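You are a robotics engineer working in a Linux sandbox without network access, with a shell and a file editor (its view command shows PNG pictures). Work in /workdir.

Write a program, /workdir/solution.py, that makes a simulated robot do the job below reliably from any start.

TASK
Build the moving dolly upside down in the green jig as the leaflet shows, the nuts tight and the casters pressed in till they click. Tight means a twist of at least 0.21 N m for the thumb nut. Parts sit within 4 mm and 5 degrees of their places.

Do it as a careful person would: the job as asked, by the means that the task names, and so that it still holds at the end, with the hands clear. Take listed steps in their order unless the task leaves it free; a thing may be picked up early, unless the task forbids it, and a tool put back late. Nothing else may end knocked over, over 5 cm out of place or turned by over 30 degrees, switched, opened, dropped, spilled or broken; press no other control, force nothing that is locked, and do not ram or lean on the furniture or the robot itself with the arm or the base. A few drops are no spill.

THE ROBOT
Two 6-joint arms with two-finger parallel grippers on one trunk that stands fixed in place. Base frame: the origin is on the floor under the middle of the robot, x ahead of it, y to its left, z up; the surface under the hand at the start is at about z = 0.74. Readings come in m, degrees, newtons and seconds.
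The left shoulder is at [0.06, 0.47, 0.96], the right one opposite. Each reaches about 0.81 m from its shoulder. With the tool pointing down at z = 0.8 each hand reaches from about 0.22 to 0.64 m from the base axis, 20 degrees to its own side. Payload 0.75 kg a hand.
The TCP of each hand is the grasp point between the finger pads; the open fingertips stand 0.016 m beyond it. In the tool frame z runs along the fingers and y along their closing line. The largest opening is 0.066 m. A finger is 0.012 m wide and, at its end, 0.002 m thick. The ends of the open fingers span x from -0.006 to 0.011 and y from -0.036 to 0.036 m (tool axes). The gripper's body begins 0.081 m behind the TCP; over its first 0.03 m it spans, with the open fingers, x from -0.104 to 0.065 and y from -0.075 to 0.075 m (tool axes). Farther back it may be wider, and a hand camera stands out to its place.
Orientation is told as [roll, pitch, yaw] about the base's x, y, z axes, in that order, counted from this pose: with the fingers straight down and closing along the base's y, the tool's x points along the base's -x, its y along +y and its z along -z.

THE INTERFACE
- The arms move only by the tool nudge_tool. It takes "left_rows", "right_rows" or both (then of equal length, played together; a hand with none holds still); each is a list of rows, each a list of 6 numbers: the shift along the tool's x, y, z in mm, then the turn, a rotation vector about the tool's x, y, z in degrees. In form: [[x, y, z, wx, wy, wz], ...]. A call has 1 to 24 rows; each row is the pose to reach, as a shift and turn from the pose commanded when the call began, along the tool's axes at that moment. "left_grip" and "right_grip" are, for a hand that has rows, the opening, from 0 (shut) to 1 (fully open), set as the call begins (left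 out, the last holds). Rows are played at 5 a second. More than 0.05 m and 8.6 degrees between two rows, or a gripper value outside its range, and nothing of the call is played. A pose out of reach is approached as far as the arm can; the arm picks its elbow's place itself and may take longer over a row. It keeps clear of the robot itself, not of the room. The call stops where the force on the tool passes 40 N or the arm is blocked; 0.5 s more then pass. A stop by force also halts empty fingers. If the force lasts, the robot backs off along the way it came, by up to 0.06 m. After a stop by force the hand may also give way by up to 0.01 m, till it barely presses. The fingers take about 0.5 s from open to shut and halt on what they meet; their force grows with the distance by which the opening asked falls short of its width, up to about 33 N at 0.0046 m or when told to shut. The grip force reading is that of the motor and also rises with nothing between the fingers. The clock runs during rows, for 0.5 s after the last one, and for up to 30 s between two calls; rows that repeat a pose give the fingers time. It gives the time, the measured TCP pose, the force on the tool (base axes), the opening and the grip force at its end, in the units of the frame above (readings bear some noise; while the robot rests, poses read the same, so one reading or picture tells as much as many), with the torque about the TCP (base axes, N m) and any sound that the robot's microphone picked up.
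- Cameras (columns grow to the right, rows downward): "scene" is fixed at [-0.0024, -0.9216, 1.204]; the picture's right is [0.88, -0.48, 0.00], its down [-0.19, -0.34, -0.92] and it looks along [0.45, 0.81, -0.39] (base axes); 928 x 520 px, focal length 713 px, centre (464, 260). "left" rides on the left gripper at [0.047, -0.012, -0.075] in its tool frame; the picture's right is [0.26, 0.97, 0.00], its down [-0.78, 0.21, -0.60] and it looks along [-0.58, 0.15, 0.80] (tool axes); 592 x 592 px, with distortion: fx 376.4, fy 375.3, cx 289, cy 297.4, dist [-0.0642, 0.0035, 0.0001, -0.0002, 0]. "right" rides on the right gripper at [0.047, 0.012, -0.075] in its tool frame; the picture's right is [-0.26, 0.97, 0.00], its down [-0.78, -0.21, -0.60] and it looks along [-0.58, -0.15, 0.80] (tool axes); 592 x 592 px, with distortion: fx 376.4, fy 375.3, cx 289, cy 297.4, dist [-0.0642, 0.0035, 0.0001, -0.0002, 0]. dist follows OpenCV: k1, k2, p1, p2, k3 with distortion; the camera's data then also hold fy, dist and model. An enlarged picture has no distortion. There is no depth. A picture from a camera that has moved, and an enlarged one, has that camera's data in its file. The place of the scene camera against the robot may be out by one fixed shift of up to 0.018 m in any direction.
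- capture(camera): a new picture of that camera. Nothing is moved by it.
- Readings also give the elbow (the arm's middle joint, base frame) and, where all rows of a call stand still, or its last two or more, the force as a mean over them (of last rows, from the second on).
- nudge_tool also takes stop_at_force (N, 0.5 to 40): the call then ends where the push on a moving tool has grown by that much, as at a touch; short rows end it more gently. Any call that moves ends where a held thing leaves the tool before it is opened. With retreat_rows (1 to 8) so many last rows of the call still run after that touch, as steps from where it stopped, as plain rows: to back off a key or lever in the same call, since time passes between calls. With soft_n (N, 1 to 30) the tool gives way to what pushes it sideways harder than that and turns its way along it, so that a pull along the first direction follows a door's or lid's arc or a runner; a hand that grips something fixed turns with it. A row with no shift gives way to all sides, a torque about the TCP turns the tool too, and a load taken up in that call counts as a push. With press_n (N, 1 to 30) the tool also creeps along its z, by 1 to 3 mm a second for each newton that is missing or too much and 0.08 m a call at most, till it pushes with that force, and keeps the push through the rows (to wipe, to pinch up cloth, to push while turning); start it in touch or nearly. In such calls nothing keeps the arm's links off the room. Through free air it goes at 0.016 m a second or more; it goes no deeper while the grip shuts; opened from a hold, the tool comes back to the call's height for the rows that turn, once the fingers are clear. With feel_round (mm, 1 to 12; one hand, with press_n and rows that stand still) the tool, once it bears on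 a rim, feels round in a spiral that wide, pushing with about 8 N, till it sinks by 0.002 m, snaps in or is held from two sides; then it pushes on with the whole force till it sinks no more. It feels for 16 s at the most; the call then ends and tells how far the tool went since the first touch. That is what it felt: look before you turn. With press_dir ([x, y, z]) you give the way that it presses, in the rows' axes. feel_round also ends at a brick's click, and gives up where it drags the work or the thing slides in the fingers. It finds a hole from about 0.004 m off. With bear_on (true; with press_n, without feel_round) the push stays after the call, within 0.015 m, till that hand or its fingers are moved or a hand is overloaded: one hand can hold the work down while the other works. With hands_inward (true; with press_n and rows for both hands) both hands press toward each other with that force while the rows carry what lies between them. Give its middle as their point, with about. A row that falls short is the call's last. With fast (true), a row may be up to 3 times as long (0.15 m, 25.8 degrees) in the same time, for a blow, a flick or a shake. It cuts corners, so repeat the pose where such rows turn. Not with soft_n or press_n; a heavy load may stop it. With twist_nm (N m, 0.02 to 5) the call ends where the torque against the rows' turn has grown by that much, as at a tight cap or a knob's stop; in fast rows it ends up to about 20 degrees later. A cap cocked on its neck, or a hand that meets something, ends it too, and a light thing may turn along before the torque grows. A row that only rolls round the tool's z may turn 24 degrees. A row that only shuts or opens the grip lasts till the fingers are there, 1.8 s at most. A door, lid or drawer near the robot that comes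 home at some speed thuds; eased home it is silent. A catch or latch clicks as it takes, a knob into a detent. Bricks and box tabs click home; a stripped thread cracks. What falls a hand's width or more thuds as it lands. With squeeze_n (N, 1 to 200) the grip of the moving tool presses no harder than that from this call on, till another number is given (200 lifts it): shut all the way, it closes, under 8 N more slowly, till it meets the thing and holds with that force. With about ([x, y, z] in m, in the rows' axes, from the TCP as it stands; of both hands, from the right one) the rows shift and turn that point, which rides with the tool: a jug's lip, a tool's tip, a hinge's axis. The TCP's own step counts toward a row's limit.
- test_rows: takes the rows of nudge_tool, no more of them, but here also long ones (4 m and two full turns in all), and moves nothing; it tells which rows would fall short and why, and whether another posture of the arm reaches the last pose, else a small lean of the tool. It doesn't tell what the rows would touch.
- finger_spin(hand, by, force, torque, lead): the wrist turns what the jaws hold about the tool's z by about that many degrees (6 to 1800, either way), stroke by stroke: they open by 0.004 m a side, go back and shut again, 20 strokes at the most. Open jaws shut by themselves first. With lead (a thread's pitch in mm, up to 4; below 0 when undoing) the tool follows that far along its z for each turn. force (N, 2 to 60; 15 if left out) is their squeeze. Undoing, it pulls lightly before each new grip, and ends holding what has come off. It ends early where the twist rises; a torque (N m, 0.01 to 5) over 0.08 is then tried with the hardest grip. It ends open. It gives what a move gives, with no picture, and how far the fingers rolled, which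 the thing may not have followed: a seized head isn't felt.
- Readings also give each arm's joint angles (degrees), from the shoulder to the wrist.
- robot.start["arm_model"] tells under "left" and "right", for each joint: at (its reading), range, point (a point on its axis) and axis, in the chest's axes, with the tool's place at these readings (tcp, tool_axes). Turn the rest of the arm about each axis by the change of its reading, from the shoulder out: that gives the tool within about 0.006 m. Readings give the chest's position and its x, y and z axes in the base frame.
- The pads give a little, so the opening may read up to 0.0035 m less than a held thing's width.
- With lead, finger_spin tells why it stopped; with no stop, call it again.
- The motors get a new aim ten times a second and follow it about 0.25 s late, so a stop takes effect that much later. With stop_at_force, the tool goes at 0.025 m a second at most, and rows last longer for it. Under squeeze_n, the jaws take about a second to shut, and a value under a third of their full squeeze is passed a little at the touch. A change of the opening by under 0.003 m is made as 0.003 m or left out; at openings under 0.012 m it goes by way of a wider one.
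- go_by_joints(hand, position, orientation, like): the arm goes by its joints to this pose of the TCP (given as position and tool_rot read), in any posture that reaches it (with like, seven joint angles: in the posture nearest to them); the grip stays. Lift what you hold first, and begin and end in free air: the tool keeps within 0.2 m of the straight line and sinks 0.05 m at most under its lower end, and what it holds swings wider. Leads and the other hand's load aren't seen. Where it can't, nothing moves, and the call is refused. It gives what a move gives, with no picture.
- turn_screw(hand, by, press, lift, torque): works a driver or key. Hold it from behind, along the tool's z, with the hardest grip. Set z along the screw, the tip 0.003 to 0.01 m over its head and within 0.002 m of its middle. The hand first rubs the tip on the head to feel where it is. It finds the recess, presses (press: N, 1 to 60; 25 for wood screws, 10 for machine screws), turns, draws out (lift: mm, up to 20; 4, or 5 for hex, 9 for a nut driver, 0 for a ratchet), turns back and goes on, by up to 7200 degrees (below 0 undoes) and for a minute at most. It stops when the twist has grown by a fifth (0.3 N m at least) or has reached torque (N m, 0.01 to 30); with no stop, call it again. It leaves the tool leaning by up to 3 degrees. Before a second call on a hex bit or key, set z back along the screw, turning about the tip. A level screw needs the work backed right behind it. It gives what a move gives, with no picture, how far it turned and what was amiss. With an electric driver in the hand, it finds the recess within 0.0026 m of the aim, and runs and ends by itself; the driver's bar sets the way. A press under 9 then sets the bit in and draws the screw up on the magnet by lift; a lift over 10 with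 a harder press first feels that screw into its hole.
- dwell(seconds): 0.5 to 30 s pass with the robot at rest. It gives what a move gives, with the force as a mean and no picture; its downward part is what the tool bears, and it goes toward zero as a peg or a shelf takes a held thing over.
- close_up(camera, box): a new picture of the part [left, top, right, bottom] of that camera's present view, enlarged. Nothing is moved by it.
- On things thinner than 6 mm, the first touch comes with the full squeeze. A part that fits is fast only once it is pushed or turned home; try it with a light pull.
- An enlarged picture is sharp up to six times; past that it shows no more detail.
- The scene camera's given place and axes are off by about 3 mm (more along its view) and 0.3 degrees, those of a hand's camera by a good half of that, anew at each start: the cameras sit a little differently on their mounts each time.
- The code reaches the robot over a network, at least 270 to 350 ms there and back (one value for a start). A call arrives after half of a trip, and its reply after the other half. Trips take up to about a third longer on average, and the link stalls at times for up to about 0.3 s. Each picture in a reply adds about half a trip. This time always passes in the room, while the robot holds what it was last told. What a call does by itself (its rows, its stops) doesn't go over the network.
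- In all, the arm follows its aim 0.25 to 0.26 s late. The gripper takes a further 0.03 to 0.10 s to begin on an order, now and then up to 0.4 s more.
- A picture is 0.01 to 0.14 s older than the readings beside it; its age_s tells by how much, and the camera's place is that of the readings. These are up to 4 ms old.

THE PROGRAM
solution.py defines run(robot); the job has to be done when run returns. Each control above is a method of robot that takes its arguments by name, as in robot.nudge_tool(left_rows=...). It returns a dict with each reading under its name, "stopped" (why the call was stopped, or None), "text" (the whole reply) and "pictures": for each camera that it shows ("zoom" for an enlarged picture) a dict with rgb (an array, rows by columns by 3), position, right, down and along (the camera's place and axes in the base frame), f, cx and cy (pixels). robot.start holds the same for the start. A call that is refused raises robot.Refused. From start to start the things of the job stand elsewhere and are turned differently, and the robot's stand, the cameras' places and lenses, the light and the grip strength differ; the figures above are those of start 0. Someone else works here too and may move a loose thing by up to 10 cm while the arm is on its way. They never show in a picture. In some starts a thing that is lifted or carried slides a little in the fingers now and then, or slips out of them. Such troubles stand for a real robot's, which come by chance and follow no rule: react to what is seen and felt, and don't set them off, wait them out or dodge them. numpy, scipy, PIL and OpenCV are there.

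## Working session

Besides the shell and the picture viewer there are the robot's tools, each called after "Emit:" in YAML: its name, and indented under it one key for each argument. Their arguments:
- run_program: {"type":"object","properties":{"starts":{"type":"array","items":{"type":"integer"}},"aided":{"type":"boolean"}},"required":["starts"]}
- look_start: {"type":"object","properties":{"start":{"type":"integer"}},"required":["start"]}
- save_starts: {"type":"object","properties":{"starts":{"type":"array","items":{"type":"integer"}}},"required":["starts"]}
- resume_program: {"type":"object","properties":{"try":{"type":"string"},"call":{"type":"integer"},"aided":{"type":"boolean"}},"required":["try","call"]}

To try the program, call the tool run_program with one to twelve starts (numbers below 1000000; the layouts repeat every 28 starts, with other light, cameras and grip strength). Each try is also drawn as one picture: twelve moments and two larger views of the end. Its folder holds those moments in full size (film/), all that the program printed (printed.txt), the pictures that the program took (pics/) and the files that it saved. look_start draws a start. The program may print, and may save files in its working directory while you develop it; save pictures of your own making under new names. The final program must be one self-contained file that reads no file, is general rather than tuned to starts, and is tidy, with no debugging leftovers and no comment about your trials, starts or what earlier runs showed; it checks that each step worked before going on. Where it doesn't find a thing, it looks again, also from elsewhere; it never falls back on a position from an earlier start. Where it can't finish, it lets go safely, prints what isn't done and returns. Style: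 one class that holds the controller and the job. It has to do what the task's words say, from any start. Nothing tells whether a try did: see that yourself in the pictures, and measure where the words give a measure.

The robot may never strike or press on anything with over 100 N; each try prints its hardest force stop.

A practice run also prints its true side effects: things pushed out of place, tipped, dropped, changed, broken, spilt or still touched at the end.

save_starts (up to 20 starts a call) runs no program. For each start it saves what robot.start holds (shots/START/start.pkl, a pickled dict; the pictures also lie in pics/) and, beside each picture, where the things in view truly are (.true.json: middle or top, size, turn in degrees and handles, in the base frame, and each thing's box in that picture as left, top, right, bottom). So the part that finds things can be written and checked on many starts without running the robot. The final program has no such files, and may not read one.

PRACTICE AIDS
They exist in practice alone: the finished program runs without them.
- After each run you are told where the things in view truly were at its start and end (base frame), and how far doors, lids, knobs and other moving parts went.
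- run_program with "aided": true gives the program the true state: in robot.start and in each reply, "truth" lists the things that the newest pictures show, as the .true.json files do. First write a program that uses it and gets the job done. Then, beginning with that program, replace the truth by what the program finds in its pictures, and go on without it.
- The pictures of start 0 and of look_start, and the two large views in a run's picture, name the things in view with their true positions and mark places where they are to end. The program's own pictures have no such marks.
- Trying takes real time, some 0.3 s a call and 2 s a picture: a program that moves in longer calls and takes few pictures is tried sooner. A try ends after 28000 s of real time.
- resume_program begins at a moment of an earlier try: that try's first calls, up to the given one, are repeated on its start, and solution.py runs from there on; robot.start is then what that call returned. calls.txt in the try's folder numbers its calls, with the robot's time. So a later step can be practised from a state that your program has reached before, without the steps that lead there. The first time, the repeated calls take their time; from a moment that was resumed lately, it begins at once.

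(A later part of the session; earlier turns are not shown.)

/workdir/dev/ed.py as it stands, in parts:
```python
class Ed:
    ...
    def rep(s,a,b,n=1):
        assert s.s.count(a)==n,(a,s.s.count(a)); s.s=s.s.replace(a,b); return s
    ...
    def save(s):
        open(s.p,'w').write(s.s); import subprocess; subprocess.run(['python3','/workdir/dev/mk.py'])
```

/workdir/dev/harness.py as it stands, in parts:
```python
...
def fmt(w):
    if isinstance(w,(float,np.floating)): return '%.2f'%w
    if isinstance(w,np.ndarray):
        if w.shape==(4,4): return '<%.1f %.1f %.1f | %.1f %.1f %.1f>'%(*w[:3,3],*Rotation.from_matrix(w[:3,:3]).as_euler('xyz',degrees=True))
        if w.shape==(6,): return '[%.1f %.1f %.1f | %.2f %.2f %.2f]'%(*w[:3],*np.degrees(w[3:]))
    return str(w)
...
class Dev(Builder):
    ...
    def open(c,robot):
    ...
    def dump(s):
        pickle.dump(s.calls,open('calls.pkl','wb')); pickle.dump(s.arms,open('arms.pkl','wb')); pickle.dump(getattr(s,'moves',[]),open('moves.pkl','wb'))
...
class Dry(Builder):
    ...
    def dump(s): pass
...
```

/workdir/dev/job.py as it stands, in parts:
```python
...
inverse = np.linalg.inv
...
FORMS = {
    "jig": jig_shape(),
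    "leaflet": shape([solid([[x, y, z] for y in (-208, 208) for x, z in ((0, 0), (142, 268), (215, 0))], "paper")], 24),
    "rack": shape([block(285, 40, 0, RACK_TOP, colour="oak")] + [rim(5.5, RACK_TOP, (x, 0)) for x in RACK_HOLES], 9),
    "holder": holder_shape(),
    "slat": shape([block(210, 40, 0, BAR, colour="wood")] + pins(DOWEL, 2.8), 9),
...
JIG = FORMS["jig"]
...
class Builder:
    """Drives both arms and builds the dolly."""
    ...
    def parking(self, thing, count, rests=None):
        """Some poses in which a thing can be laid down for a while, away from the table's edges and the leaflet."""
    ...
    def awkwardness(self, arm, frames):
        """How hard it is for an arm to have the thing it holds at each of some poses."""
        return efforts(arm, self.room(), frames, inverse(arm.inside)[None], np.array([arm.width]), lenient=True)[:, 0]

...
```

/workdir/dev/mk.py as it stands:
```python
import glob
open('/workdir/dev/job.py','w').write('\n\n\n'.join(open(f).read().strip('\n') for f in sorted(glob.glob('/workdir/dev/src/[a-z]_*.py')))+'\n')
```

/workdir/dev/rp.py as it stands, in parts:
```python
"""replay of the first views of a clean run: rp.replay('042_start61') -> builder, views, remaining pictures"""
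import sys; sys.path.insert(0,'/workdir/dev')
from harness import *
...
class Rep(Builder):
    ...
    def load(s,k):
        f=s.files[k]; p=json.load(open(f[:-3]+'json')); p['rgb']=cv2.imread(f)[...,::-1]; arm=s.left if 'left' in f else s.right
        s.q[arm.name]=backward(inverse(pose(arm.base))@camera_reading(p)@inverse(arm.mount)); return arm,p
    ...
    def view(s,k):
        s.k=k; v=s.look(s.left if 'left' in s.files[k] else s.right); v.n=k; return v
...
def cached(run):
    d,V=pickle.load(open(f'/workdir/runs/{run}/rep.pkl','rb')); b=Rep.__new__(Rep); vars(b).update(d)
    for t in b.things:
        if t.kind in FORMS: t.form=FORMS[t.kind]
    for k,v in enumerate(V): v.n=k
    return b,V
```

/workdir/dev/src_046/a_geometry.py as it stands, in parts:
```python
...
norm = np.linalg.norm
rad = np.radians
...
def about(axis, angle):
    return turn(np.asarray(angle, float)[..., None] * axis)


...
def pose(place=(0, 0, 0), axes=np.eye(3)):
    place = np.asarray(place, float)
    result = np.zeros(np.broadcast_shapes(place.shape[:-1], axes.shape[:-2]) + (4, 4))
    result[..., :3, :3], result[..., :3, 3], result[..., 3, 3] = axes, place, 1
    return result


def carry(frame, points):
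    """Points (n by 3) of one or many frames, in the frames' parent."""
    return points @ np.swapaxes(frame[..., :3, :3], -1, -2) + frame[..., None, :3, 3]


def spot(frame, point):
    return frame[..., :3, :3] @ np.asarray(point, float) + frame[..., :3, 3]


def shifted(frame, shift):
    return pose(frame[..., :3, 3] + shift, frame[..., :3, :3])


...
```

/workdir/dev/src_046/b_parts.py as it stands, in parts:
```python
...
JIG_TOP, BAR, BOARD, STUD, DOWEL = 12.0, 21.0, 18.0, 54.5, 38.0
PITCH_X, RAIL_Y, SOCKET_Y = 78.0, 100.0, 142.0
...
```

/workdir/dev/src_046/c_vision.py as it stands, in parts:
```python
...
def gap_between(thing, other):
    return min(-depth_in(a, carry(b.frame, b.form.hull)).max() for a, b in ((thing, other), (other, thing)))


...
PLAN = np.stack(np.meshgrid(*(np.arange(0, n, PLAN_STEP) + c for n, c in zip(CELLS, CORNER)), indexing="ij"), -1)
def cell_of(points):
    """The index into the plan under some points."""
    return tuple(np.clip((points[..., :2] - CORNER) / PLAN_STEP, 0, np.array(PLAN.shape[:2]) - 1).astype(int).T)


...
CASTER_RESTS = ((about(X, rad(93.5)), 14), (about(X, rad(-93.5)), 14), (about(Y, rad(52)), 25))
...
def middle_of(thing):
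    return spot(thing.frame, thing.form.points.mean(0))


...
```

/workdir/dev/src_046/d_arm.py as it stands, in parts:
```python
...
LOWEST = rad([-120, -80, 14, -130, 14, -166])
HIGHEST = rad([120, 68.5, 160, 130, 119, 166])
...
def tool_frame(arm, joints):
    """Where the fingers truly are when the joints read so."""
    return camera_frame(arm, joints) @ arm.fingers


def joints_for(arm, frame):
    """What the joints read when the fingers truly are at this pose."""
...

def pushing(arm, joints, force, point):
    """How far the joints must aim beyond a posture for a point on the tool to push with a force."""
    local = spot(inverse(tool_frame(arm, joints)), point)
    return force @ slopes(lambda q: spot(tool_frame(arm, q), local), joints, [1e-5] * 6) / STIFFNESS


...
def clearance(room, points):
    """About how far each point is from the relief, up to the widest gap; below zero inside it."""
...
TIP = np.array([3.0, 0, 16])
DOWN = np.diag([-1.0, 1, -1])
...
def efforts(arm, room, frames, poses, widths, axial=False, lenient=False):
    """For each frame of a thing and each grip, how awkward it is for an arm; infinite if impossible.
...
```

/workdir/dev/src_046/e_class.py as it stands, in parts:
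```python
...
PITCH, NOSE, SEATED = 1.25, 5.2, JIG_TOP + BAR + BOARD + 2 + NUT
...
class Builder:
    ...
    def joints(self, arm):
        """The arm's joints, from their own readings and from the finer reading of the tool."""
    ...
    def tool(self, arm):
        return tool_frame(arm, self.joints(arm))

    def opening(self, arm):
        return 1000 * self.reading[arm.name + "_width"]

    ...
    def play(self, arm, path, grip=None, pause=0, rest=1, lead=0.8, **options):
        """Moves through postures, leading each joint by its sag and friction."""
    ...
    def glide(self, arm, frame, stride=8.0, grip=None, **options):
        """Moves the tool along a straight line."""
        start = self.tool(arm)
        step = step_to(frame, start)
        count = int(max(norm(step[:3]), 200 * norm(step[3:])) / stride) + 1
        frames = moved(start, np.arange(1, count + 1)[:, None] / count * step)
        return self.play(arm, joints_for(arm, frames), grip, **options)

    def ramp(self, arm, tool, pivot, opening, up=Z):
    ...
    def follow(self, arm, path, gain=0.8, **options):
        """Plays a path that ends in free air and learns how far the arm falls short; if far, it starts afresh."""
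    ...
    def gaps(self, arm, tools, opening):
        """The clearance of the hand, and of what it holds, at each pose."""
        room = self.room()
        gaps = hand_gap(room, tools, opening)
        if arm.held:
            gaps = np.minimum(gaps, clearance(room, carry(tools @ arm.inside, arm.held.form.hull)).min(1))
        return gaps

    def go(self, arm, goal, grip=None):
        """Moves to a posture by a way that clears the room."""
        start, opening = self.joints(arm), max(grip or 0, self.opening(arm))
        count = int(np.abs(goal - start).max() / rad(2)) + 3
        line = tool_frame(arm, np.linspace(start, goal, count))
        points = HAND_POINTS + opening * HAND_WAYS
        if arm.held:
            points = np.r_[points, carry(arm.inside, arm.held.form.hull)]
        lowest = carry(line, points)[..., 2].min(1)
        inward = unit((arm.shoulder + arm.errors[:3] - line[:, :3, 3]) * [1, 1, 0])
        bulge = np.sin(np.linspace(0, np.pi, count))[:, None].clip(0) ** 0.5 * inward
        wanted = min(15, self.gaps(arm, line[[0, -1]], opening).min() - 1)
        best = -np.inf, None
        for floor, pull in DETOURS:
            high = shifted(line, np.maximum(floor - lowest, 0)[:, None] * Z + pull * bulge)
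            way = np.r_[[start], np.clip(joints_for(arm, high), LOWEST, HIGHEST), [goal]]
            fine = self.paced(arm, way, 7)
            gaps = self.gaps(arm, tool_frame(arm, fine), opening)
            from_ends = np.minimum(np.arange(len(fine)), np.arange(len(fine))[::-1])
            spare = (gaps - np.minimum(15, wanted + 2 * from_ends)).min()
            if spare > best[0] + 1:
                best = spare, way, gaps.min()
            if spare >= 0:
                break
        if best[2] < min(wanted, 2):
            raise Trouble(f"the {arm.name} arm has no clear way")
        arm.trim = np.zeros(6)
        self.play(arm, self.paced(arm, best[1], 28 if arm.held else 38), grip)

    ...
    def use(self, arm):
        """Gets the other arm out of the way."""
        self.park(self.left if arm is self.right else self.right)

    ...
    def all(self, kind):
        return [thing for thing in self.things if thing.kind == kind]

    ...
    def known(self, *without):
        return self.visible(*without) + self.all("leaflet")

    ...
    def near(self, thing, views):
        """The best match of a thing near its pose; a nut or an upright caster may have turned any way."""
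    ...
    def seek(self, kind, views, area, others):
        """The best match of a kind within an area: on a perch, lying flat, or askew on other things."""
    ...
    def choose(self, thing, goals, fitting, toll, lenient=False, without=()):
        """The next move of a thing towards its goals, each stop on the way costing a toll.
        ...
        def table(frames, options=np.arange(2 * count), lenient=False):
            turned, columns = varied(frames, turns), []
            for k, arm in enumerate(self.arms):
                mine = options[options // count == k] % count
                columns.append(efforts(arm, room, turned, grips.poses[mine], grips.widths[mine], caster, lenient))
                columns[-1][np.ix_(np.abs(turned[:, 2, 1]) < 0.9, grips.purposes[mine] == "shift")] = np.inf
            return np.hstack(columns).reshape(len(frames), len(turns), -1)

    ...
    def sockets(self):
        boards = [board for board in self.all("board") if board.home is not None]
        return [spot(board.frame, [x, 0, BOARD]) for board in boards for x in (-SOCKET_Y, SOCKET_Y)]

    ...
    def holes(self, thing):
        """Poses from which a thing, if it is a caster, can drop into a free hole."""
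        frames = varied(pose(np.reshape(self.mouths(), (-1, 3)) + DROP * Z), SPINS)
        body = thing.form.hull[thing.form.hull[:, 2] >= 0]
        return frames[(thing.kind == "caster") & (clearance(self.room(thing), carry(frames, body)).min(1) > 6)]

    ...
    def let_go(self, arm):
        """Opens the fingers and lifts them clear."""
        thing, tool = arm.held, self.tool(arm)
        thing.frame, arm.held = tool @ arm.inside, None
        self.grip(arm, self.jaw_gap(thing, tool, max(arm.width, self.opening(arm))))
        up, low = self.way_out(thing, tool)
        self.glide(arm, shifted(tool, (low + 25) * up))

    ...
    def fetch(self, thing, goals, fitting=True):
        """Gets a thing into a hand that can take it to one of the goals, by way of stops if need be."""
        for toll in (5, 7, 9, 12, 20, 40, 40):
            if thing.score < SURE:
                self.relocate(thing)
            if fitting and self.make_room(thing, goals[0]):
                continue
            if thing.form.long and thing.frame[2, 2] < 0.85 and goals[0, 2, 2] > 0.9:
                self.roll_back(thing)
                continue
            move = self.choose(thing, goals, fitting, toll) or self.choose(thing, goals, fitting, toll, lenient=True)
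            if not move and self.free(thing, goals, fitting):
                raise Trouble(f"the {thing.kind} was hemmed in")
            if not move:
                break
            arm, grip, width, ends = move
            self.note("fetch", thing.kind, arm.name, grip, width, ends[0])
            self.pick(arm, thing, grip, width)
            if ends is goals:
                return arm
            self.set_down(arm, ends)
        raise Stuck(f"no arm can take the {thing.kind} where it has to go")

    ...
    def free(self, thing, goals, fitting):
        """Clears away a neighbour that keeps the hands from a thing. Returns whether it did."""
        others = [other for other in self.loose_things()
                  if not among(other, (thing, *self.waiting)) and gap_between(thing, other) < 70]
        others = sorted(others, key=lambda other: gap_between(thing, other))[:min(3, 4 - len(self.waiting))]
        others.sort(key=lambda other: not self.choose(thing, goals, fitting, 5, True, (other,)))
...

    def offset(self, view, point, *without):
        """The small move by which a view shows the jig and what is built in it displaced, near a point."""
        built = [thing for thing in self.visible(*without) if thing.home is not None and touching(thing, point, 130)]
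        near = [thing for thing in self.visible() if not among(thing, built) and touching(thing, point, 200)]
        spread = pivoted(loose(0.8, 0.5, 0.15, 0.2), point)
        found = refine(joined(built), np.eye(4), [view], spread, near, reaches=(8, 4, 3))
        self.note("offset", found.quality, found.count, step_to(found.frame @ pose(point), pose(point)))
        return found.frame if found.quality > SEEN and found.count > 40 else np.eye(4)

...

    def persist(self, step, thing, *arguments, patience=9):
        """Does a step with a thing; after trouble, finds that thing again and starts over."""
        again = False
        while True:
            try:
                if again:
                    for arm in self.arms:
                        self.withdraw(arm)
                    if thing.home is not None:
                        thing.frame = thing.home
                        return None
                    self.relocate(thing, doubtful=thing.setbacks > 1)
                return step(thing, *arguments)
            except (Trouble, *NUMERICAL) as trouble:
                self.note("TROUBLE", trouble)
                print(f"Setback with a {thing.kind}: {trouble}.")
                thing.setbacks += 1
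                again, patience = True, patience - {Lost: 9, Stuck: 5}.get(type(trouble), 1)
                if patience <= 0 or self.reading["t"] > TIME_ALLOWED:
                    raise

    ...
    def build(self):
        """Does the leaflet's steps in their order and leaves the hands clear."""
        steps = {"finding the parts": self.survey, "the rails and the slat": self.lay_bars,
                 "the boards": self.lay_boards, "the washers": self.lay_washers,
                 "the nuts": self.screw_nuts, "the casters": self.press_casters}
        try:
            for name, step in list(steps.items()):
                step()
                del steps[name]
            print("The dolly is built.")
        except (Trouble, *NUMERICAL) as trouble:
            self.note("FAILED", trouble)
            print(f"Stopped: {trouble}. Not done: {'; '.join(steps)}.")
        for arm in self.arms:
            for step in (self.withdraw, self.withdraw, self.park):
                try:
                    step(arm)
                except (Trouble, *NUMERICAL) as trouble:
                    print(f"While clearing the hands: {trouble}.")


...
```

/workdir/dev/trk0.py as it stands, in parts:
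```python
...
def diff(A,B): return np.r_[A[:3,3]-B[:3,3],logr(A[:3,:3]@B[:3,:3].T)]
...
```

```bash
cd /workdir/dev; cat > /tmp/e1.py <<'E'
from ed import Ed
e=Ed('d_arm.py')
e.rep('''def pushing(arm, joints, force, point):''','''def unwound(joints, like):
    """The same postures, told with each joint within half a turn of other postures."""
    return like + (joints - like + np.pi) % (2 * np.pi) - np.pi


def pushing(arm, joints, force, point):''').save()
e=Ed('e_class.py')
e.rep('''        return self.play(arm, joints_for(arm, frames), grip, **options)
''','''        return self.play(arm, unwound(joints_for(arm, frames), self.joints(arm)), grip, **options)
''')
e.rep('''        count = int(np.abs(goal - start).max() / rad(2)) + 3
        line = tool_frame(arm, np.linspace(start, goal, count))
''','''        postures = np.linspace(start, goal, int(np.abs(goal - start).max() / rad(2)) + 3)
        line = tool_frame(arm, postures)
''')
e.rep('np.sin(np.linspace(0, np.pi, count))[:, None]','np.sin(np.linspace(0, np.pi, len(line)))[:, None]')
e.rep('np.clip(joints_for(arm, high), LOWEST, HIGHEST)','np.clip(unwound(joints_for(arm, high), postures), LOWEST, HIGHEST)')
e.rep('''    def persist(self, step''','''    def abandon(self, arm):
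        """Lowers what a hand still holds until it all but touches something, and lets it go."""
        for _ in range(20):
            if not arm.held:
                return
            gap = self.gaps(arm, self.tool(arm)[None], self.opening(arm))[0]
            if gap < 3:
                self.let_go(arm)
            else:
                self.glide(arm, shifted(self.tool(arm), -gap * Z), 5)

    def persist(self, step''')
e.rep('(self.withdraw, self.withdraw, self.park)','(self.withdraw, self.withdraw, self.abandon, self.park)')
e.save()
E
PYTHONPATH=. python3 /tmp/e1.py; python3 mk.py; cd ..; cat > /tmp/q79.py <<'E'
import sys; sys.path.insert(0,'/workdir/dev')
from rp import *
b,V=cached('048_start79')
for t in b.things: print(t.kind,fmt(t.frame))
n=len(b.files); ims=[]
for k in range(n-12,n):
    im=cv2.imread(b.files[k]); cv2.putText(im,f'{k} '+b.files[k][-13:],(5,30),0,1,(0,255,0),2); ims.append(cv2.resize(im,(400,400)))
cv2.imwrite('m.png',np.vstack([np.hstack(ims[i:i+4]) for i in (0,4,8)]))
E
python3 /tmp/q79.py
```

```text
neighbour <0.0 0.0 0.0 | 0.0 0.0 0.0>
jig <0.0 0.0 0.0 | 0.0 0.0 0.0>
pedestal <-384.7 -397.1 219.8 | 0.0 0.0 0.0>
leaflet <253.9 -3.2 0.1 | 0.0 0.9 -0.3>
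board <24.6 217.6 -0.3 | -0.1 -0.0 7.2>
board <33.1 310.0 -0.5 | 0.5 0.1 -2.0>
rack <5.5 -320.8 -0.3 | -0.5 -0.1 0.0>
rail <14.3 -236.5 -0.6 | -0.1 -0.1 0.4>
rail <-24.7 426.4 -0.3 | 0.5 0.0 1.1>
slat <211.6 -28.0 -0.6 | -0.9 -0.1 88.4>
holder <5.3 -416.1 -0.1 | -0.2 -0.1 0.0>
caster <217.8 -264.6 15.8 | 92.9 0.5 -124.6>
caster <248.3 -342.5 15.9 | 92.9 -0.3 -41.2>
caster <-138.5 -200.3 14.5 | 92.0 0.3 6.7>
caster <85.6 -190.3 12.1 | 4.7 52.2 13.7>
nut <138.2 -467.3 7.0 | 0.4 0.1 -7.1>
nut <-159.5 -393.7 6.6 | 0.2 0.0 -11.0>
nut <118.8 -379.1 7.0 | 0.1 -0.2 13.2>
nut <168.7 -173.6 7.1 | 0.3 -0.1 12.2>
washer <95.8 -415.7 16.4 | 0.2 0.4 -0.0>
washer <-84.7 -416.3 15.8 | 0.2 0.4 -0.0>
washer <-24.6 -416.0 16.3 | -0.4 -0.1 -0.0>
washer <35.5 -416.0 16.4 | -0.2 0.2 0.0>
```

View /workdir/m.png

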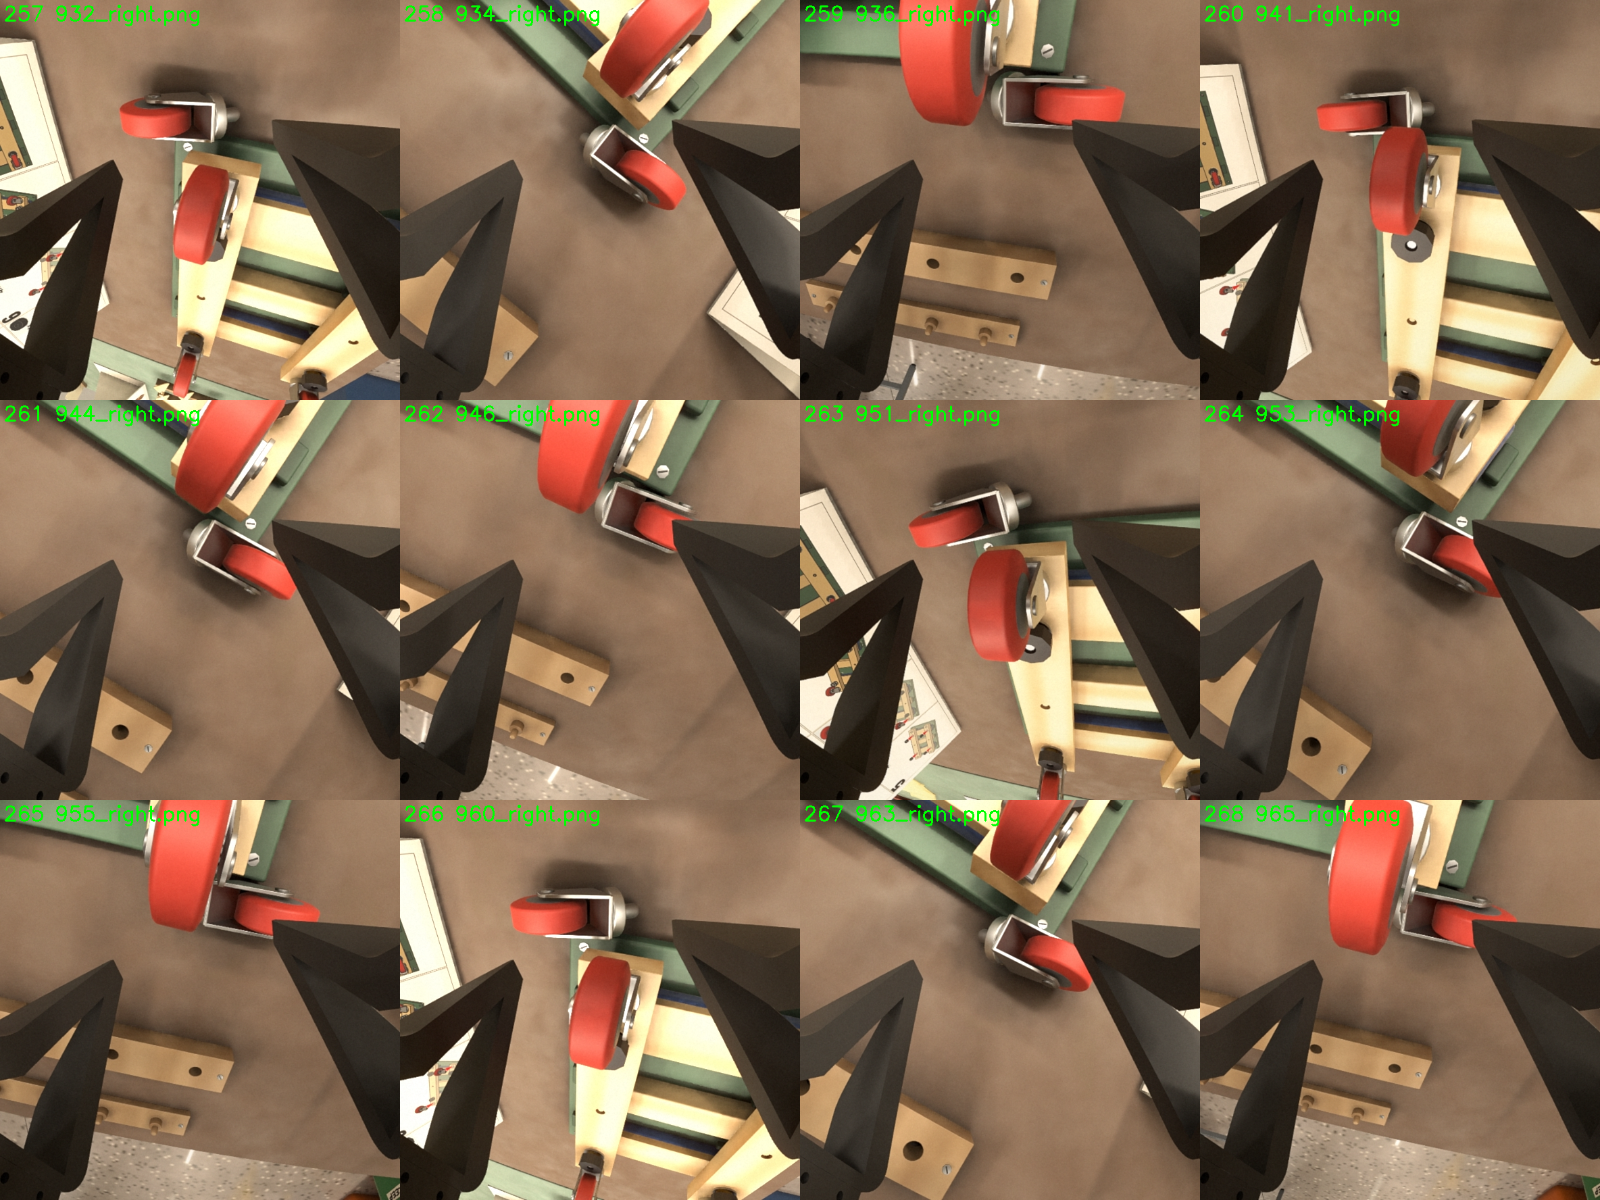

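```bash
cd /workdir; cat > /tmp/q79.py <<'E'
import sys,time; sys.path.insert(0,'/workdir/dev')
from rp import *
b,V=cached('048_start79')
def place(kind,frames):
    for t,f in zip(b.all(kind),frames): t.frame=f; t.home=f
cs=b.all('caster'); c=cs[3]
print('stage0'); print(bool(b.choose(c,b.holes(c),False,5)))
place('rail',[pose([0,y,JIG_TOP]) for y in(-RAIL_Y,RAIL_Y)]); place('slat',[pose([0,0,JIG_TOP])])
place('board',[pose([x,0,JIG_TOP+BAR],about(Z,np.pi/2)) for x in(-PITCH_X,PITCH_X)])
S=[pose([x,y,SEATED]) for x in(-PITCH_X,PITCH_X) for y in(-RAIL_Y,RAIL_Y)]
place('nut',S); place('washer',[shifted(s,-8*Z) for s in S])
seats=[pose(p,about(Z,-np.pi/2)) for p in sorted(b.sockets(), key=lambda place: -place[0] - 2 * place[1])]
v=[b.view(k) for k in (257,259,263,264)]
f=b.near(c,v); print(fmt(f.frame),f.score); c.frame=f.frame
for n in range(4):
    if n: cs[n-1].frame=cs[n-1].home=seats[n-1]
    for len_ in (False,True):
        m=b.choose(c,seats[n][None],True,5,lenient=len_); print(n,len_,m and (m[0].name,fmt(m[1]),m[2]))
print([round(gap_between(c,t),1) for t in b.all('board')+b.all('jig')+cs[:3]])
E
python3 /tmp/q79.py; cat /tmp/r91.txt | tail -24
```

```text
stage0
plans inf inf False 0
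False
near caster 0.33 <88.2 -179.4 22.1 | -132.8 -75.5 -39.0>
<88.2 -179.4 22.1 | -132.8 -75.5 -39.0> 0.3265656045902441
plans inf inf False 0
0 False None
plans inf inf True 0
0 True None
plans inf inf False 0
1 False None
plans inf inf True 0
1 True None
plans inf inf False 0
2 False None
plans inf inf True 0
2 True None
plans inf inf False 0
3 False None
plans inf inf True 0
3 True None
[np.float64(116.8), np.float64(4.7), np.float64(3.6), np.float64(268.0), np.float64(282.6), np.float64(14.0)]
leaflet <208.8 -39.2 -0.0 | 0.1 0.3 3.5> 0.73
board <-12.1 222.3 -0.2 | 0.1 0.0 3.2> 0.78
board <106.0 330.5 -0.8 | 0.7 0.0 2.5> 0.66
rack <5.0 -321.0 0.0 | -0.2 -0.2 0.1> 0.69
rail <-69.0 -225.3 -0.6 | -0.2 -0.0 6.6> 0.69
rail <55.0 419.0 -0.3 | -0.2 -0.1 177.0> 0.59
slat <151.1 44.6 0.1 | -0.5 -0.0 91.9> 0.72
holder <4.8 -416.5 0.0 | -0.2 -0.2 0.0> 0.40
caster <199.3 -415.9 16.3 | 92.4 0.9 110.8> 0.69
caster <93.2 -182.7 15.4 | 92.2 -0.3 68.9> 0.67
caster <-97.6 -359.6 13.1 | -60.8 17.7 -142.0> 0.63
caster <-141.9 -446.9 15.1 | -94.5 -5.2 20.2> 0.51
nut <115.9 -377.6 7.4 | 0.1 -0.1 -15.2> 0.72
nut <113.7 -252.9 6.8 | 0.3 0.1 4.9> 0.71
nut <10.1 -383.4 7.3 | 0.4 0.1 9.8> 0.71
nut <125.3 -452.9 7.5 | -0.5 -0.6 12.8> 0.70
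washer <-25.0 -416.0 17.3 | -0.9 -1.1 0.2> 0.80
washer <94.8 -416.3 17.3 | 0.0 -1.1 -0.0> 0.79
washer <35.0 -416.0 17.4 | -0.0 -0.9 -0.0> 0.79
washer <-68.8 -420.2 12.9 | 8.1 18.2 3.0> 0.79
30 86
```

```bash
cd /workdir; sed -n 421,520p dev/src/e_class.py; grep -n "CASTER_RESTS" -A3 dev/src/b_parts.py | head -20; grep -n "def gap_between" -A8 dev/src/*.py;  grep -n "def touching" -A6 dev/src/*.py
```

```text
    def near(self, thing, views):
        """The best match of a thing near its pose; a nut or an upright caster may have turned any way."""
        spread, others = loose(4, 2, 2, 2) if thing.form.long else loose(2, 2, 4, 10), self.known(thing)
        standing = thing.kind == "caster" and thing.frame[2, 2] > 0.9
        turns = TWISTS if thing.kind == "nut" else SPINS if standing else SPINS[:1]
        shiny = thing.kind in ("caster", "washer")
        found = match_edges(thing.form, [thing.frame], views, spread, others) if shiny else likeliest()
        if found.score < 0.5:
            found = likeliest(found, match(thing.form, [thing.frame @ turns], views, spread, others))
        self.note("near", thing.kind, found.score, getattr(found, "frame", None))
        return found

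    def perches(self, kind):
        """Groups of poses in which a kind may stand in a hole or hang on a peg or stud."""
        if kind == "caster":
            return [pose(place + Z) @ SPINS for place in self.mouths()]
        places = [spot(rail.frame, [x, 0, z]) for rail in self.all("rail") for x in (-PITCH_X, PITCH_X)
                  for z in {"washer": (BAR + BOARD + 1, STUD - 3), "nut": (STUD - 4, STUD + 3)}.get(kind, ())]
        places += [spot(holder.frame, [x + aside, 0, z]) for holder in self.all("holder") if kind == "washer"
                   for aside, z in ((0, 17), (-15, 12), (15, 12)) for x in PEGS]
        tilts = slants((25, 45, 65))
        hanging = pose(6 * tilts[:, :, 2] * [1, 1, 0], tilts) if kind == "washer" else TWISTS
        return [pose(place) @ hanging for place in places]

    def recheck(self, lost, views):
        """Sees whether the loose things round a lost one are still in their places."""
        for other in self.loose_things():
            close = other is not lost and gap_between(lost, other) < 50
            if close and best_views(views, other.form, other.frame, 1):
                found = self.near(other, views)
                other.frame, other.score = found.frame if found.score > SURE else other.frame, found.score

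    def seek(self, kind, views, area, others):
        """The best match of a kind within an area: on a perch, lying flat, or askew on other things."""
        best, enough = likeliest(), beyond_doubt(FORMS[kind])
        for guesses in self.perches(kind):
            if best.score < enough and area[cell_of(guesses[0, :3, 3])] and plausible(FORMS[kind], guesses[0], others):
                best = likeliest(best, match(FORMS[kind], [guesses], views, loose(1.5, 2, 6, 10), others))
                if best.score < enough and kind == "washer":
                    best = likeliest(best, match_edges(FORMS[kind], guesses, views, loose(2, 2, 10, 1), others))
        for levels, askew in (((0,), False), ((5, JIG_TOP, 25, 35, 51), True)):
            if best.score < enough:
                best = likeliest(best, *sightings(kind, views, area, levels, others, 1, askew))
        self.note("seek", kind, best.score, getattr(best, "frame", None))
        return best

    def inspect(self, thing, views, ring, others):
        """Adds views round the place of a thing, keeping the hands above wherever it may be. Returns its best match."""
        rings = ((280, 40, 130), (320, 130, 260)) if thing.form.long else ((180, 15, 110), (240, 90, 220))
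        distance, spread, radius = rings[ring]
        place, height = thing.frame[:3, 3], np.clip(top_of(thing), 50, 120)
        doubt = self.add("unknown", pose(place * [1, 1, 0]), shape([lathe([(100, 0), (100, height)])], 200))
        try:
            views += self.views_around(place, distance, spread)
        finally:
            self.forget(doubt)
        if ring == 0:
            self.recheck(thing, views)
        best = self.near(thing, views)
        if best.score < beyond_doubt(thing.form):
            area = self.area & (norm(PLAN - place[:2], axis=2) < radius)
            best = likeliest(best, self.seek(thing.kind, views, area, others))
        return best

    def locate(self, kind, lost=None, doubtful=False):
        """Looks for a thing of a kind: where it was lost, then farther and farther from there.

        What only might be the thing gets a closer look, and is ruled out if it is not.
        A doubtful thing has to show very well in its place, or it is weighed against the whole table.
        """
        views, others, best = [], self.known(lost), likeliest()
        for stage in range(0 if lost else 2, 4):
            if stage < 2:
                found = self.inspect(lost, views, stage, others)
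            else:
                views += [view for arm in self.arms for view in self.tour(arm, 380 - 50 * stage)]
                found = self.seek(kind, views, self.area, others)
            for _ in range(1 if stage < 2 else 3):
                if 0.25 < found.score <= (SURE if stage < 2 else 0.55):
                    suspect = SimpleNamespace(kind=kind, form=FORMS[kind], frame=found.frame, score=0.0)
                    found = self.inspect(suspect, [], 0, others)
                    if found.score > SURE:
                        break
                    if stage > 1:
                        others.append(suspect)
                        found = self.seek(kind, views, self.area, others)
            best = likeliest(best, found)
            if best.score > (beyond_doubt(FORMS[kind]) if doubtful and stage < 2 else SURE):
                return best
        raise Lost(f"a {kind} is not to be found")

    def relocate(self, thing, doubtful=False):
        thing.score = 0.0
        try:
            found = self.locate(thing.kind, thing, doubtful)
        except Lost:
            self.forget(thing)
            raise
        thing.frame, thing.score = found.frame, found.score

dev/src/c_vision.py:362:def gap_between(thing, other):
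dev/src/c_vision.py-363-    return min(-depth_in(a, carry(b.frame, b.form.hull)).max() for a, b in ((thing, other), (other, thing)))
dev/src/c_vision.py-364-
dev/src/c_vision.py-365-
dev/src/c_vision.py-366-# Where other parts have rings that could pass for a washer.
dev/src/c_vision.py-367-RINGS = {"washer": [(0, 0, 0)], "nut": [(0, 0, 0)], "board": [(-SOCKET_Y, 0, BOARD), (SOCKET_Y, 0, BOARD)],
dev/src/c_vision.py-368-         "caster": [(0, 0, 4), AXLE - 3 * Y, AXLE + 3 * Y]}
dev/src/c_vision.py-369-
dev/src/c_vision.py-370-
dev/src/c_vision.py:350:def touching(thing, point, gap):
dev/src/c_vision.py-351-    """Whether a point is within some gap of a thing's bounding box."""
dev/src/c_vision.py-352-    local = spot(inverse(thing.frame), point)
dev/src/c_vision.py-353-    return norm(local - np.clip(local, thing.form.corners.min(0), thing.form.corners.max(0))) < gap
dev/src/c_vision.py-354-
dev/src/c_vision.py-355-
dev/src/c_vision.py-356-def depth_in(thing, points):
```

```bash
cd /workdir; cat > /tmp/q79.py <<'E'
import sys,time; sys.path.insert(0,'/workdir/dev')
from rp import *
b,V=cached('048_start79')
def place(kind,frames):
    for t,f in zip(b.all(kind),frames): t.frame=f; t.home=f
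cs=b.all('caster'); c=cs[3]; c0=c.frame.copy()
place('rail',[pose([0,y,JIG_TOP]) for y in(-RAIL_Y,RAIL_Y)]); place('slat',[pose([0,0,JIG_TOP])])
place('board',[pose([x,0,JIG_TOP+BAR],about(Z,np.pi/2)) for x in(-PITCH_X,PITCH_X)])
S=[pose([x,y,SEATED]) for x in(-PITCH_X,PITCH_X) for y in(-RAIL_Y,RAIL_Y)]
place('nut',S); place('washer',[shifted(s,-8*Z) for s in S])
seats=[pose(p,about(Z,-np.pi/2)) for p in sorted(b.sockets(), key=lambda place: -place[0] - 2 * place[1])]
v=[b.view(k) for k in (257,258,259,263,264)]
old=[t.frame for t in cs]
for n in range(3): cs[n].frame=cs[n].home=seats[n]
area=b.area&(norm(PLAN-[107,-178],axis=2)<60)
f=b.seek('caster',v,area,b.known(c)); print(fmt(f.frame),f.score,f.frame.round(2)); c.frame=f.frame
for n in range(3): cs[n].frame=old[n]; cs[n].home=None
pickle.dump(c.frame,open('/tmp/c79.pkl','wb'))
for n in range(4):
    if n: cs[n-1].frame=cs[n-1].home=seats[n-1]
    for len_ in (False,True):
        m=b.choose(c,seats[n][None],True,5,lenient=len_); print(n,len_,m and (m[0].name,fmt(m[1]),m[2]))
print([round(gap_between(c,t),1) for t in b.all('board')+b.all('jig')+cs[:3]])
print(CASTER_RESTS)
E
python3 /tmp/q79.py
```

```text
seek caster 0.63 <92.9 -178.6 13.3 | 7.3 53.1 11.5>
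<92.9 -178.6 13.3 | 7.3 53.1 11.5> 0.6336082300958366 [[   0.59   -0.1     0.8    92.86]
 [   0.12    0.99    0.03 -178.61]
 [  -0.8     0.08    0.59   13.35]
 [   0.      0.      0.      1.  ]]
plans inf inf False 0
0 False None
plans inf inf True 0
0 True None
plans inf inf False 0
1 False None
plans inf inf True 0
1 True None
plans inf inf False 0
2 False None
plans inf inf True 0
2 True None
plans inf inf False 0
3 False None
plans inf inf True 0
3 True None
[np.float64(99.5), np.float64(5.6), np.float64(2.9), np.float64(269.3), np.float64(282.6), np.float64(16.9)]
((array([[ 1.  ,  0.  ,  0.  ],
       [ 0.  , -0.06, -1.  ],
       [ 0.  ,  1.  , -0.06]]), 14), (array([[ 1.  ,  0.  ,  0.  ],
       [ 0.  , -0.06,  1.  ],
       [ 0.  , -1.  , -0.06]]), 14), (array([[ 0.62,  0.  ,  0.79],
       [ 0.  ,  1.  ,  0.  ],
       [-0.79,  0.  ,  0.62]]), 25))
```

```bash
cd /workdir; cat > /tmp/q91.py <<'E'
import sys; sys.path.insert(0,'/workdir/dev')
from rp import *
import job
b,V=cached('048_start91')
def place(kind,frames):
    for t,f in zip(b.all(kind),frames): t.frame=f; t.home=f
place('rail',[pose([0,y,JIG_TOP]) for y in(-RAIL_Y,RAIL_Y)]); place('slat',[pose([0,0,JIG_TOP])])
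place('board',[pose([x,0,JIG_TOP+BAR],about(Z,np.pi/2)) for x in(-PITCH_X,PITCH_X)])
arm,p=b.load(len(b.files)-1); c=b.all('caster')[2]
print(fmt(b.tool(arm)), fmt(c.frame))
arm.held=c; arm.inside=inverse(b.tool(arm))@shifted(c.frame,30*Z); arm.width=27
b.opening=lambda a:27
def play(arm,path,*a,**k): print('play',len(path),np.degrees(path[[0,len(path)//2,-1]]).round(), 'maxstep',np.degrees(np.abs(np.diff(path,axis=0)).max()))
b.play=play
b.glide(arm,shifted(b.tool(arm),45*Z),5)
for mode in ('new','old'):
    if mode=='old': job.unwound=lambda j,l:j; Builder.go.__globals__['unwound']=job.unwound
    H=b.holes(c); P=b.parking(c,30)
    for G in (H,P):
        cost=b.awkwardness(arm,G); print(len(G),np.sort(cost)[:3])
        for i in np.argsort(cost)[:3]:
            if np.isfinite(cost[i]):
                try: Builder.go(b,arm,joints_for(arm,shifted(G[i],32*Z)@inverse(arm.inside)))
                except Trouble as t: print(mode,t)
E
python3 /tmp/q91.py
```

```text
<-102.7 -359.8 57.3 | 149.3 37.5 100.4> <-97.6 -359.6 13.1 | -60.8 17.7 -142.0>
play 10 [[  36.   16.  152.  -98.   44. -168.]
 [  36.    9.  152.  -92.   43. -177.]
 [  36.    4.  152.  -87.   43. -184.]] maxstep 1.8781816487857452
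96 [inf inf inf]
30 [inf inf inf]
96 [inf inf inf]
30 [1.59  inf  inf]
old the right arm has no clear way
```

```bash
cd /workdir; grep -l "no arm can" runs/04*/printed.txt | xargs grep -c "no arm can"; grep -n "def middle_of" -A4 dev/src/*.py; grep -n "def cell_of" -A5 dev/src/*.py; grep -n "def shape" -A14 dev/src/*.py; grep -n "def shifted" -A6 dev/src/*.py; grep -n "def about" -A6 dev/src/*.py; cd dev; cat > /tmp/e2.py <<'E'
from ed import Ed
e=Ed('e_class.py')
e.rep('''            if not move and self.free(thing, goals, fitting):
''','''            if not move and (self.free(thing, goals, fitting) or fitting and thing.setbacks > 1 and self.shove(thing)):
''')
e.rep('''    def offset(self, view''','''    def shoves(self, thing, count=1500):
        """Some ways of pushing a thing aside: the shut fingers' poses, the directions, and each arm's costs."""
        room, middle, hull = self.room(thing), middle_of(thing), carry(thing.frame, thing.form.hull)
        headings, yaws = about(Z, self.dice.uniform(-np.pi, np.pi, (2, count)))
        ways, aside = headings[:, :, 0], self.dice.uniform(-20, 20, count)
        points = (carry(thing.frame, thing.form.points) - middle) @ headings
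        behind = np.where(np.abs(points[..., 1] - aside[:, None]) < 5, points[..., 0], np.inf).min(1)
        tips = middle + np.minimum(behind - 10, 0)[:, None] * ways + aside[:, None] * headings[:, :, 1]
        tips[:, 2] = hull[:, 2].min() + 7
        tools = pose(tips, yaws @ about(Y, self.dice.uniform(-0.5, 0.5, count)) @ DOWN) @ pose(-TIP)
        clear = (behind < 0) & (self.table[cell_of(middle + 110 * ways)] > 0)
        for push in (10, 25, 40):
            clear &= clearance(room, np.maximum(hull + push * ways[:, None], [-np.inf, -np.inf, 3])).min(1) > 0
        tools, ways, aside = tools[clear], ways[clear], aside[clear]
        openness = clearance(room, hull * [1, 1, 0] + 20 * Z + 40 * ways[:, None]).min(1)
        costs = [sum(efforts(arm, self.room() if push == 0 else room, shifted(tools, push * ways),
                             np.eye(4)[None], np.array([-7]))[:, 0] for push in (0, 25, 50)) for arm in self.arms]
        return tools, ways, np.array(costs) - openness / 2 + (aside / 15) ** 2

    def shove(self, thing):
        """Pushes a caster or a nut that no grip can reach out into the open. Returns whether it did."""
        if thing.kind not in ("caster", "nut"):
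            return False
        tools, ways, costs = self.shoves(thing)
        if not np.isfinite(costs).any():
            return False
        side, best = np.unravel_index(costs.argmin(), costs.shape)
        arm, tool, way = self.arms[side], tools[best], ways[best]
        self.use(arm)
        self.go(arm, joints_for(arm, shifted(tool, 60 * Z)), 0)
        for heights in ([54, 48, 42, 36], [30, 24, 18, 12], [8, 4, 0]):
            self.follow(arm, joints_for(arm, shifted(tool, np.outer(heights, Z))))
        for step in (50 * way, 42 * way, 42 * way + 60 * Z):
            self.glide(arm, shifted(tool, step), 4)
        thing.frame, thing.score = shifted(thing.frame, 40 * way), 0.0
        return True

    def offset(self, view''')
e.save()
E
PYTHONPATH=. python3 /tmp/e2.py; python3 mk.py; cd ..; cat > /tmp/q79.py <<'E'
import sys,time; sys.path.insert(0,'/workdir/dev')
from rp import *
b,V=cached('048_start79')
def place(kind,frames):
    for t,f in zip(b.all(kind),frames): t.frame=f; t.home=f
cs=b.all('caster'); c=cs[3]; c0=c.frame.copy()
place('rail',[pose([0,y,JIG_TOP]) for y in(-RAIL_Y,RAIL_Y)]); place('slat',[pose([0,0,JIG_TOP])])
place('board',[pose([x,0,JIG_TOP+BAR],about(Z,np.pi/2)) for x in(-PITCH_X,PITCH_X)])
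S=[pose([x,y,SEATED]) for x in(-PITCH_X,PITCH_X) for y in(-RAIL_Y,RAIL_Y)]
place('nut',S); place('washer',[shifted(s,-8*Z) for s in S])
seats=[pose(p,about(Z,-np.pi/2)) for p in sorted(b.sockets(), key=lambda place: -place[0] - 2 * place[1])]
for n in range(3): cs[n].frame=cs[n].home=seats[n]
c.frame=c1=pickle.load(open('/tmp/c79.pkl','rb'))
b.view(268)
for r in range(4):
    c.frame=c1
    t=time.time(); T,W,C=b.shoves(c); print(len(T),np.isfinite(C).sum(),time.time()-t, middle_of(c))
    if np.isfinite(C).any():
        s,i=np.unravel_index(C.argmin(),C.shape); print(s,C.min(),spot(T[i],TIP).round(),T[i][:3,2].round(2),W[i].round(2))
        c.frame=shifted(c1,40*W[i])
        for len_ in (False,True):
            m=b.choose(c,seats[3][None],True,5,lenient=len_)
c.frame=c1
def play(arm,path,*a,**k): b.q[arm.name]=path[-1]; print('play',len(path),fmt(b.tool(arm)))
b.play=play; b.go=lambda *a: Builder.go(b,*a)
print(b.shove(c))
n=b.all('nut')[0]; n.home=None; n.frame=pose([-60,-175,7]); print(b.shove(n))
n.frame=pose([0,50,JIG_TOP+7]); print(b.shove(n))
n.frame=pose([0,1500,7]); print(b.shove(n))
E
python3 /tmp/q79.py
```

```text
runs/042_start56/printed.txt:11
runs/045_start79/printed.txt:9
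runs/048_start79/printed.txt:11
dev/src/c_vision.py:527:def middle_of(thing):
dev/src/c_vision.py-528-    return spot(thing.frame, thing.form.points.mean(0))
dev/src/c_vision.py-529-
dev/src/c_vision.py-530-
dev/src/c_vision.py-531-def table_top(views):
dev/src/c_vision.py:394:def cell_of(points):
dev/src/c_vision.py-395-    """The index into the plan under some points."""
dev/src/c_vision.py-396-    return tuple(np.clip((points[..., :2] - CORNER) / PLAN_STEP, 0, np.array(PLAN.shape[:2]) - 1).astype(int).T)
dev/src/c_vision.py-397-
dev/src/c_vision.py-398-
dev/src/c_vision.py-399-def plan(views, colour, height):
dev/src/a_geometry.py:162:def shape(parts, spacing):
dev/src/a_geometry.py-163-    """Bodies and rims as one rigid shape, with a coloured skin."""
dev/src/a_geometry.py-164-    bodies = [part for part in parts if part.planes is not None]
dev/src/a_geometry.py-165-    points, normals, colours = [], [], []
dev/src/a_geometry.py-166-    for body in bodies:
dev/src/a_geometry.py-167-        place, normal = skin(body, spacing)
dev/src/a_geometry.py-168-        bare = np.ones(len(place), bool)
dev/src/a_geometry.py-169-        for other in bodies:
dev/src/a_geometry.py-170-            if other is not body:
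dev/src/a_geometry.py-171-                outside = (place + spacing / 2 * normal) @ other.planes[:, :3].T + other.planes[:, 3]
dev/src/a_geometry.py-172-                bare &= outside.max(1) > 0
dev/src/a_geometry.py-173-        points.append(place[bare])
dev/src/a_geometry.py-174-        normals.append(normal[bare])
dev/src/a_geometry.py-175-        colours += [str(body.colour)] * bare.sum()
dev/src/a_geometry.py-176-    corners = np.vstack([body.corners for body in bodies])
dev/src/a_geometry.py:65:def shifted(frame, shift):
dev/src/a_geometry.py-66-    return pose(frame[..., :3, 3] + shift, frame[..., :3, :3])
dev/src/a_geometry.py-67-
dev/src/a_geometry.py-68-
dev/src/a_geometry.py-69-def moved(frame, step):
dev/src/a_geometry.py-70-    """The frame shifted by step[:3] and turned by step[3:] about its own origin."""
dev/src/a_geometry.py-71-    return pose(frame[..., :3, 3] + step[..., :3], turn(step[..., 3:]) @ frame[..., :3, :3])
dev/src/a_geometry.py:29:def about(axis, angle):
dev/src/a_geometry.py-30-    return turn(np.asarray(angle, float)[..., None] * axis)
dev/src/a_geometry.py-31-
dev/src/a_geometry.py-32-
dev/src/a_geometry.py-33-def turn_vector(matrix):
dev/src/a_geometry.py-34-    matrix = np.array(matrix)
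dev/src/a_geometry.py-35-    return Rotation.from_matrix(matrix.reshape(-1, 3, 3)).as_rotvec().reshape(matrix.shape[:-1])
335 0 0.9191420078277588 [ 120.67 -176.44   21.3 ]
326 0 0.5883359909057617 [ 120.67 -176.44   21.3 ]
349 0 0.5996990203857422 [ 120.67 -176.44   21.3 ]
349 0 0.6259715557098389 [ 120.67 -176.44   21.3 ]
False
play 9 <-34.1 -177.4 81.5 | 180.0 -13.6 102.0>
play 4 <-34.1 -177.4 57.5 | 180.0 -13.6 102.0>
follow [0.0 0.0 0.0 | 0.00 0.00 0.00]
play 4 <-34.1 -177.4 33.5 | 180.0 -13.6 102.0>
follow [0.0 0.0 0.0 | 0.00 0.00 0.00]
play 3 <-34.1 -177.4 21.5 | 180.0 -13.6 102.0>
follow [0.0 0.0 0.0 | 0.00 0.00 0.00]
play 13 <-77.1 -202.9 21.5 | 180.0 -13.6 102.0>
play 2 <-70.3 -198.9 21.5 | 180.0 -13.6 102.0>
play 15 <-70.3 -198.9 81.5 | 180.0 -13.6 102.0>
True
False
False
```

```bash
cd /workdir/dev; cat > /tmp/e3.py <<'E'
from ed import Ed
e=Ed('e_class.py')
e.rep('count=1500):','count=8000):')
e.rep('''        headings, yaws = about(Z, self.dice.uniform(-np.pi, np.pi, (2, count)))
''','''        headings, yaws, rolls = about(Z, self.dice.uniform(-np.pi, np.pi, (3, count)))
''')
e.rep('yaws @ about(Y, self.dice.uniform(-0.5, 0.5, count)) @ DOWN','yaws @ about(Y, self.dice.random(count)) @ rolls @ DOWN')
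e.save()
E
PYTHONPATH=. python3 /tmp/e3.py; python3 mk.py; cd ..; python3 /tmp/q79.py; python3 -c "
import sys; sys.path.insert(0,'dev')
from job import *
print(len(FORMS['caster'].points),len(FORMS['caster'].hull),FORMS['caster'].size, JIG.corners.max(0), JIG_TOP)"
```

```text
1845 1 3.258986234664917 [ 120.67 -176.44   21.3 ]
0 0.9305254808763155 [  82. -199.    7.] [ 0.13  0.58 -0.81] [1.   0.08 0.  ]
plans inf 11.85 False 0
plans inf 10.88 True 0
1857 1 3.373225688934326 [ 120.67 -176.44   21.3 ]
0 2.885619309828607 [  72. -189.    7.] [ 0.16  0.57 -0.8 ] [0.99 0.1  0.  ]
plans inf 11.57 False 0
plans inf 10.87 True 0
1930 1 3.331918478012085 [ 120.67 -176.44   21.3 ]
0 3.390544264107909 [  70. -187.    7.] [ 0.03  0.66 -0.76] [1.   0.08 0.  ]
plans inf 11.14 False 0
plans inf 10.87 True 0
1891 0 3.8298885822296143 [ 120.67 -176.44   21.3 ]
play 20 <74.5 -202.2 80.3 | 148.9 30.8 -161.5>
play 4 <74.5 -202.2 56.3 | 148.9 30.8 -161.5>
follow [0.0 0.0 0.0 | 0.00 0.00 0.00]
play 4 <74.5 -202.2 32.3 | 148.9 30.8 -161.5>
follow [0.0 0.0 0.0 | 0.00 0.00 0.00]
play 3 <74.5 -202.2 20.3 | 148.9 30.8 -161.5>
follow [0.0 0.0 0.0 | 0.00 0.00 0.00]
play 13 <124.5 -201.7 20.3 | 148.9 30.8 -161.5>
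play 3 <116.5 -201.8 20.3 | 148.9 30.8 -161.5>
play 15 <116.5 -201.8 80.3 | 148.9 30.8 -161.5>
True
play 14 <-27.4 -179.1 79.9 | 165.2 -22.2 166.1>
play 4 <-27.4 -179.1 55.9 | 165.2 -22.2 166.1>
follow [0.0 0.0 0.0 | 0.00 0.00 0.00]
play 4 <-27.4 -179.1 31.9 | 165.2 -22.2 166.1>
follow [0.0 0.0 0.0 | 0.00 0.00 0.00]
play 3 <-27.4 -179.1 19.9 | 165.2 -22.2 166.1>
follow [0.0 0.0 0.0 | 0.00 0.00 0.00]
play 13 <-71.1 -203.4 19.9 | 165.2 -22.2 166.1>
play 2 <-64.1 -199.5 19.9 | 165.2 -22.2 166.1>
play 15 <-64.1 -199.5 79.9 | 165.2 -22.2 166.1>
True
False
False
528 302 68.60551613293462 [124.1  159.05  19.  ] 12.0
```

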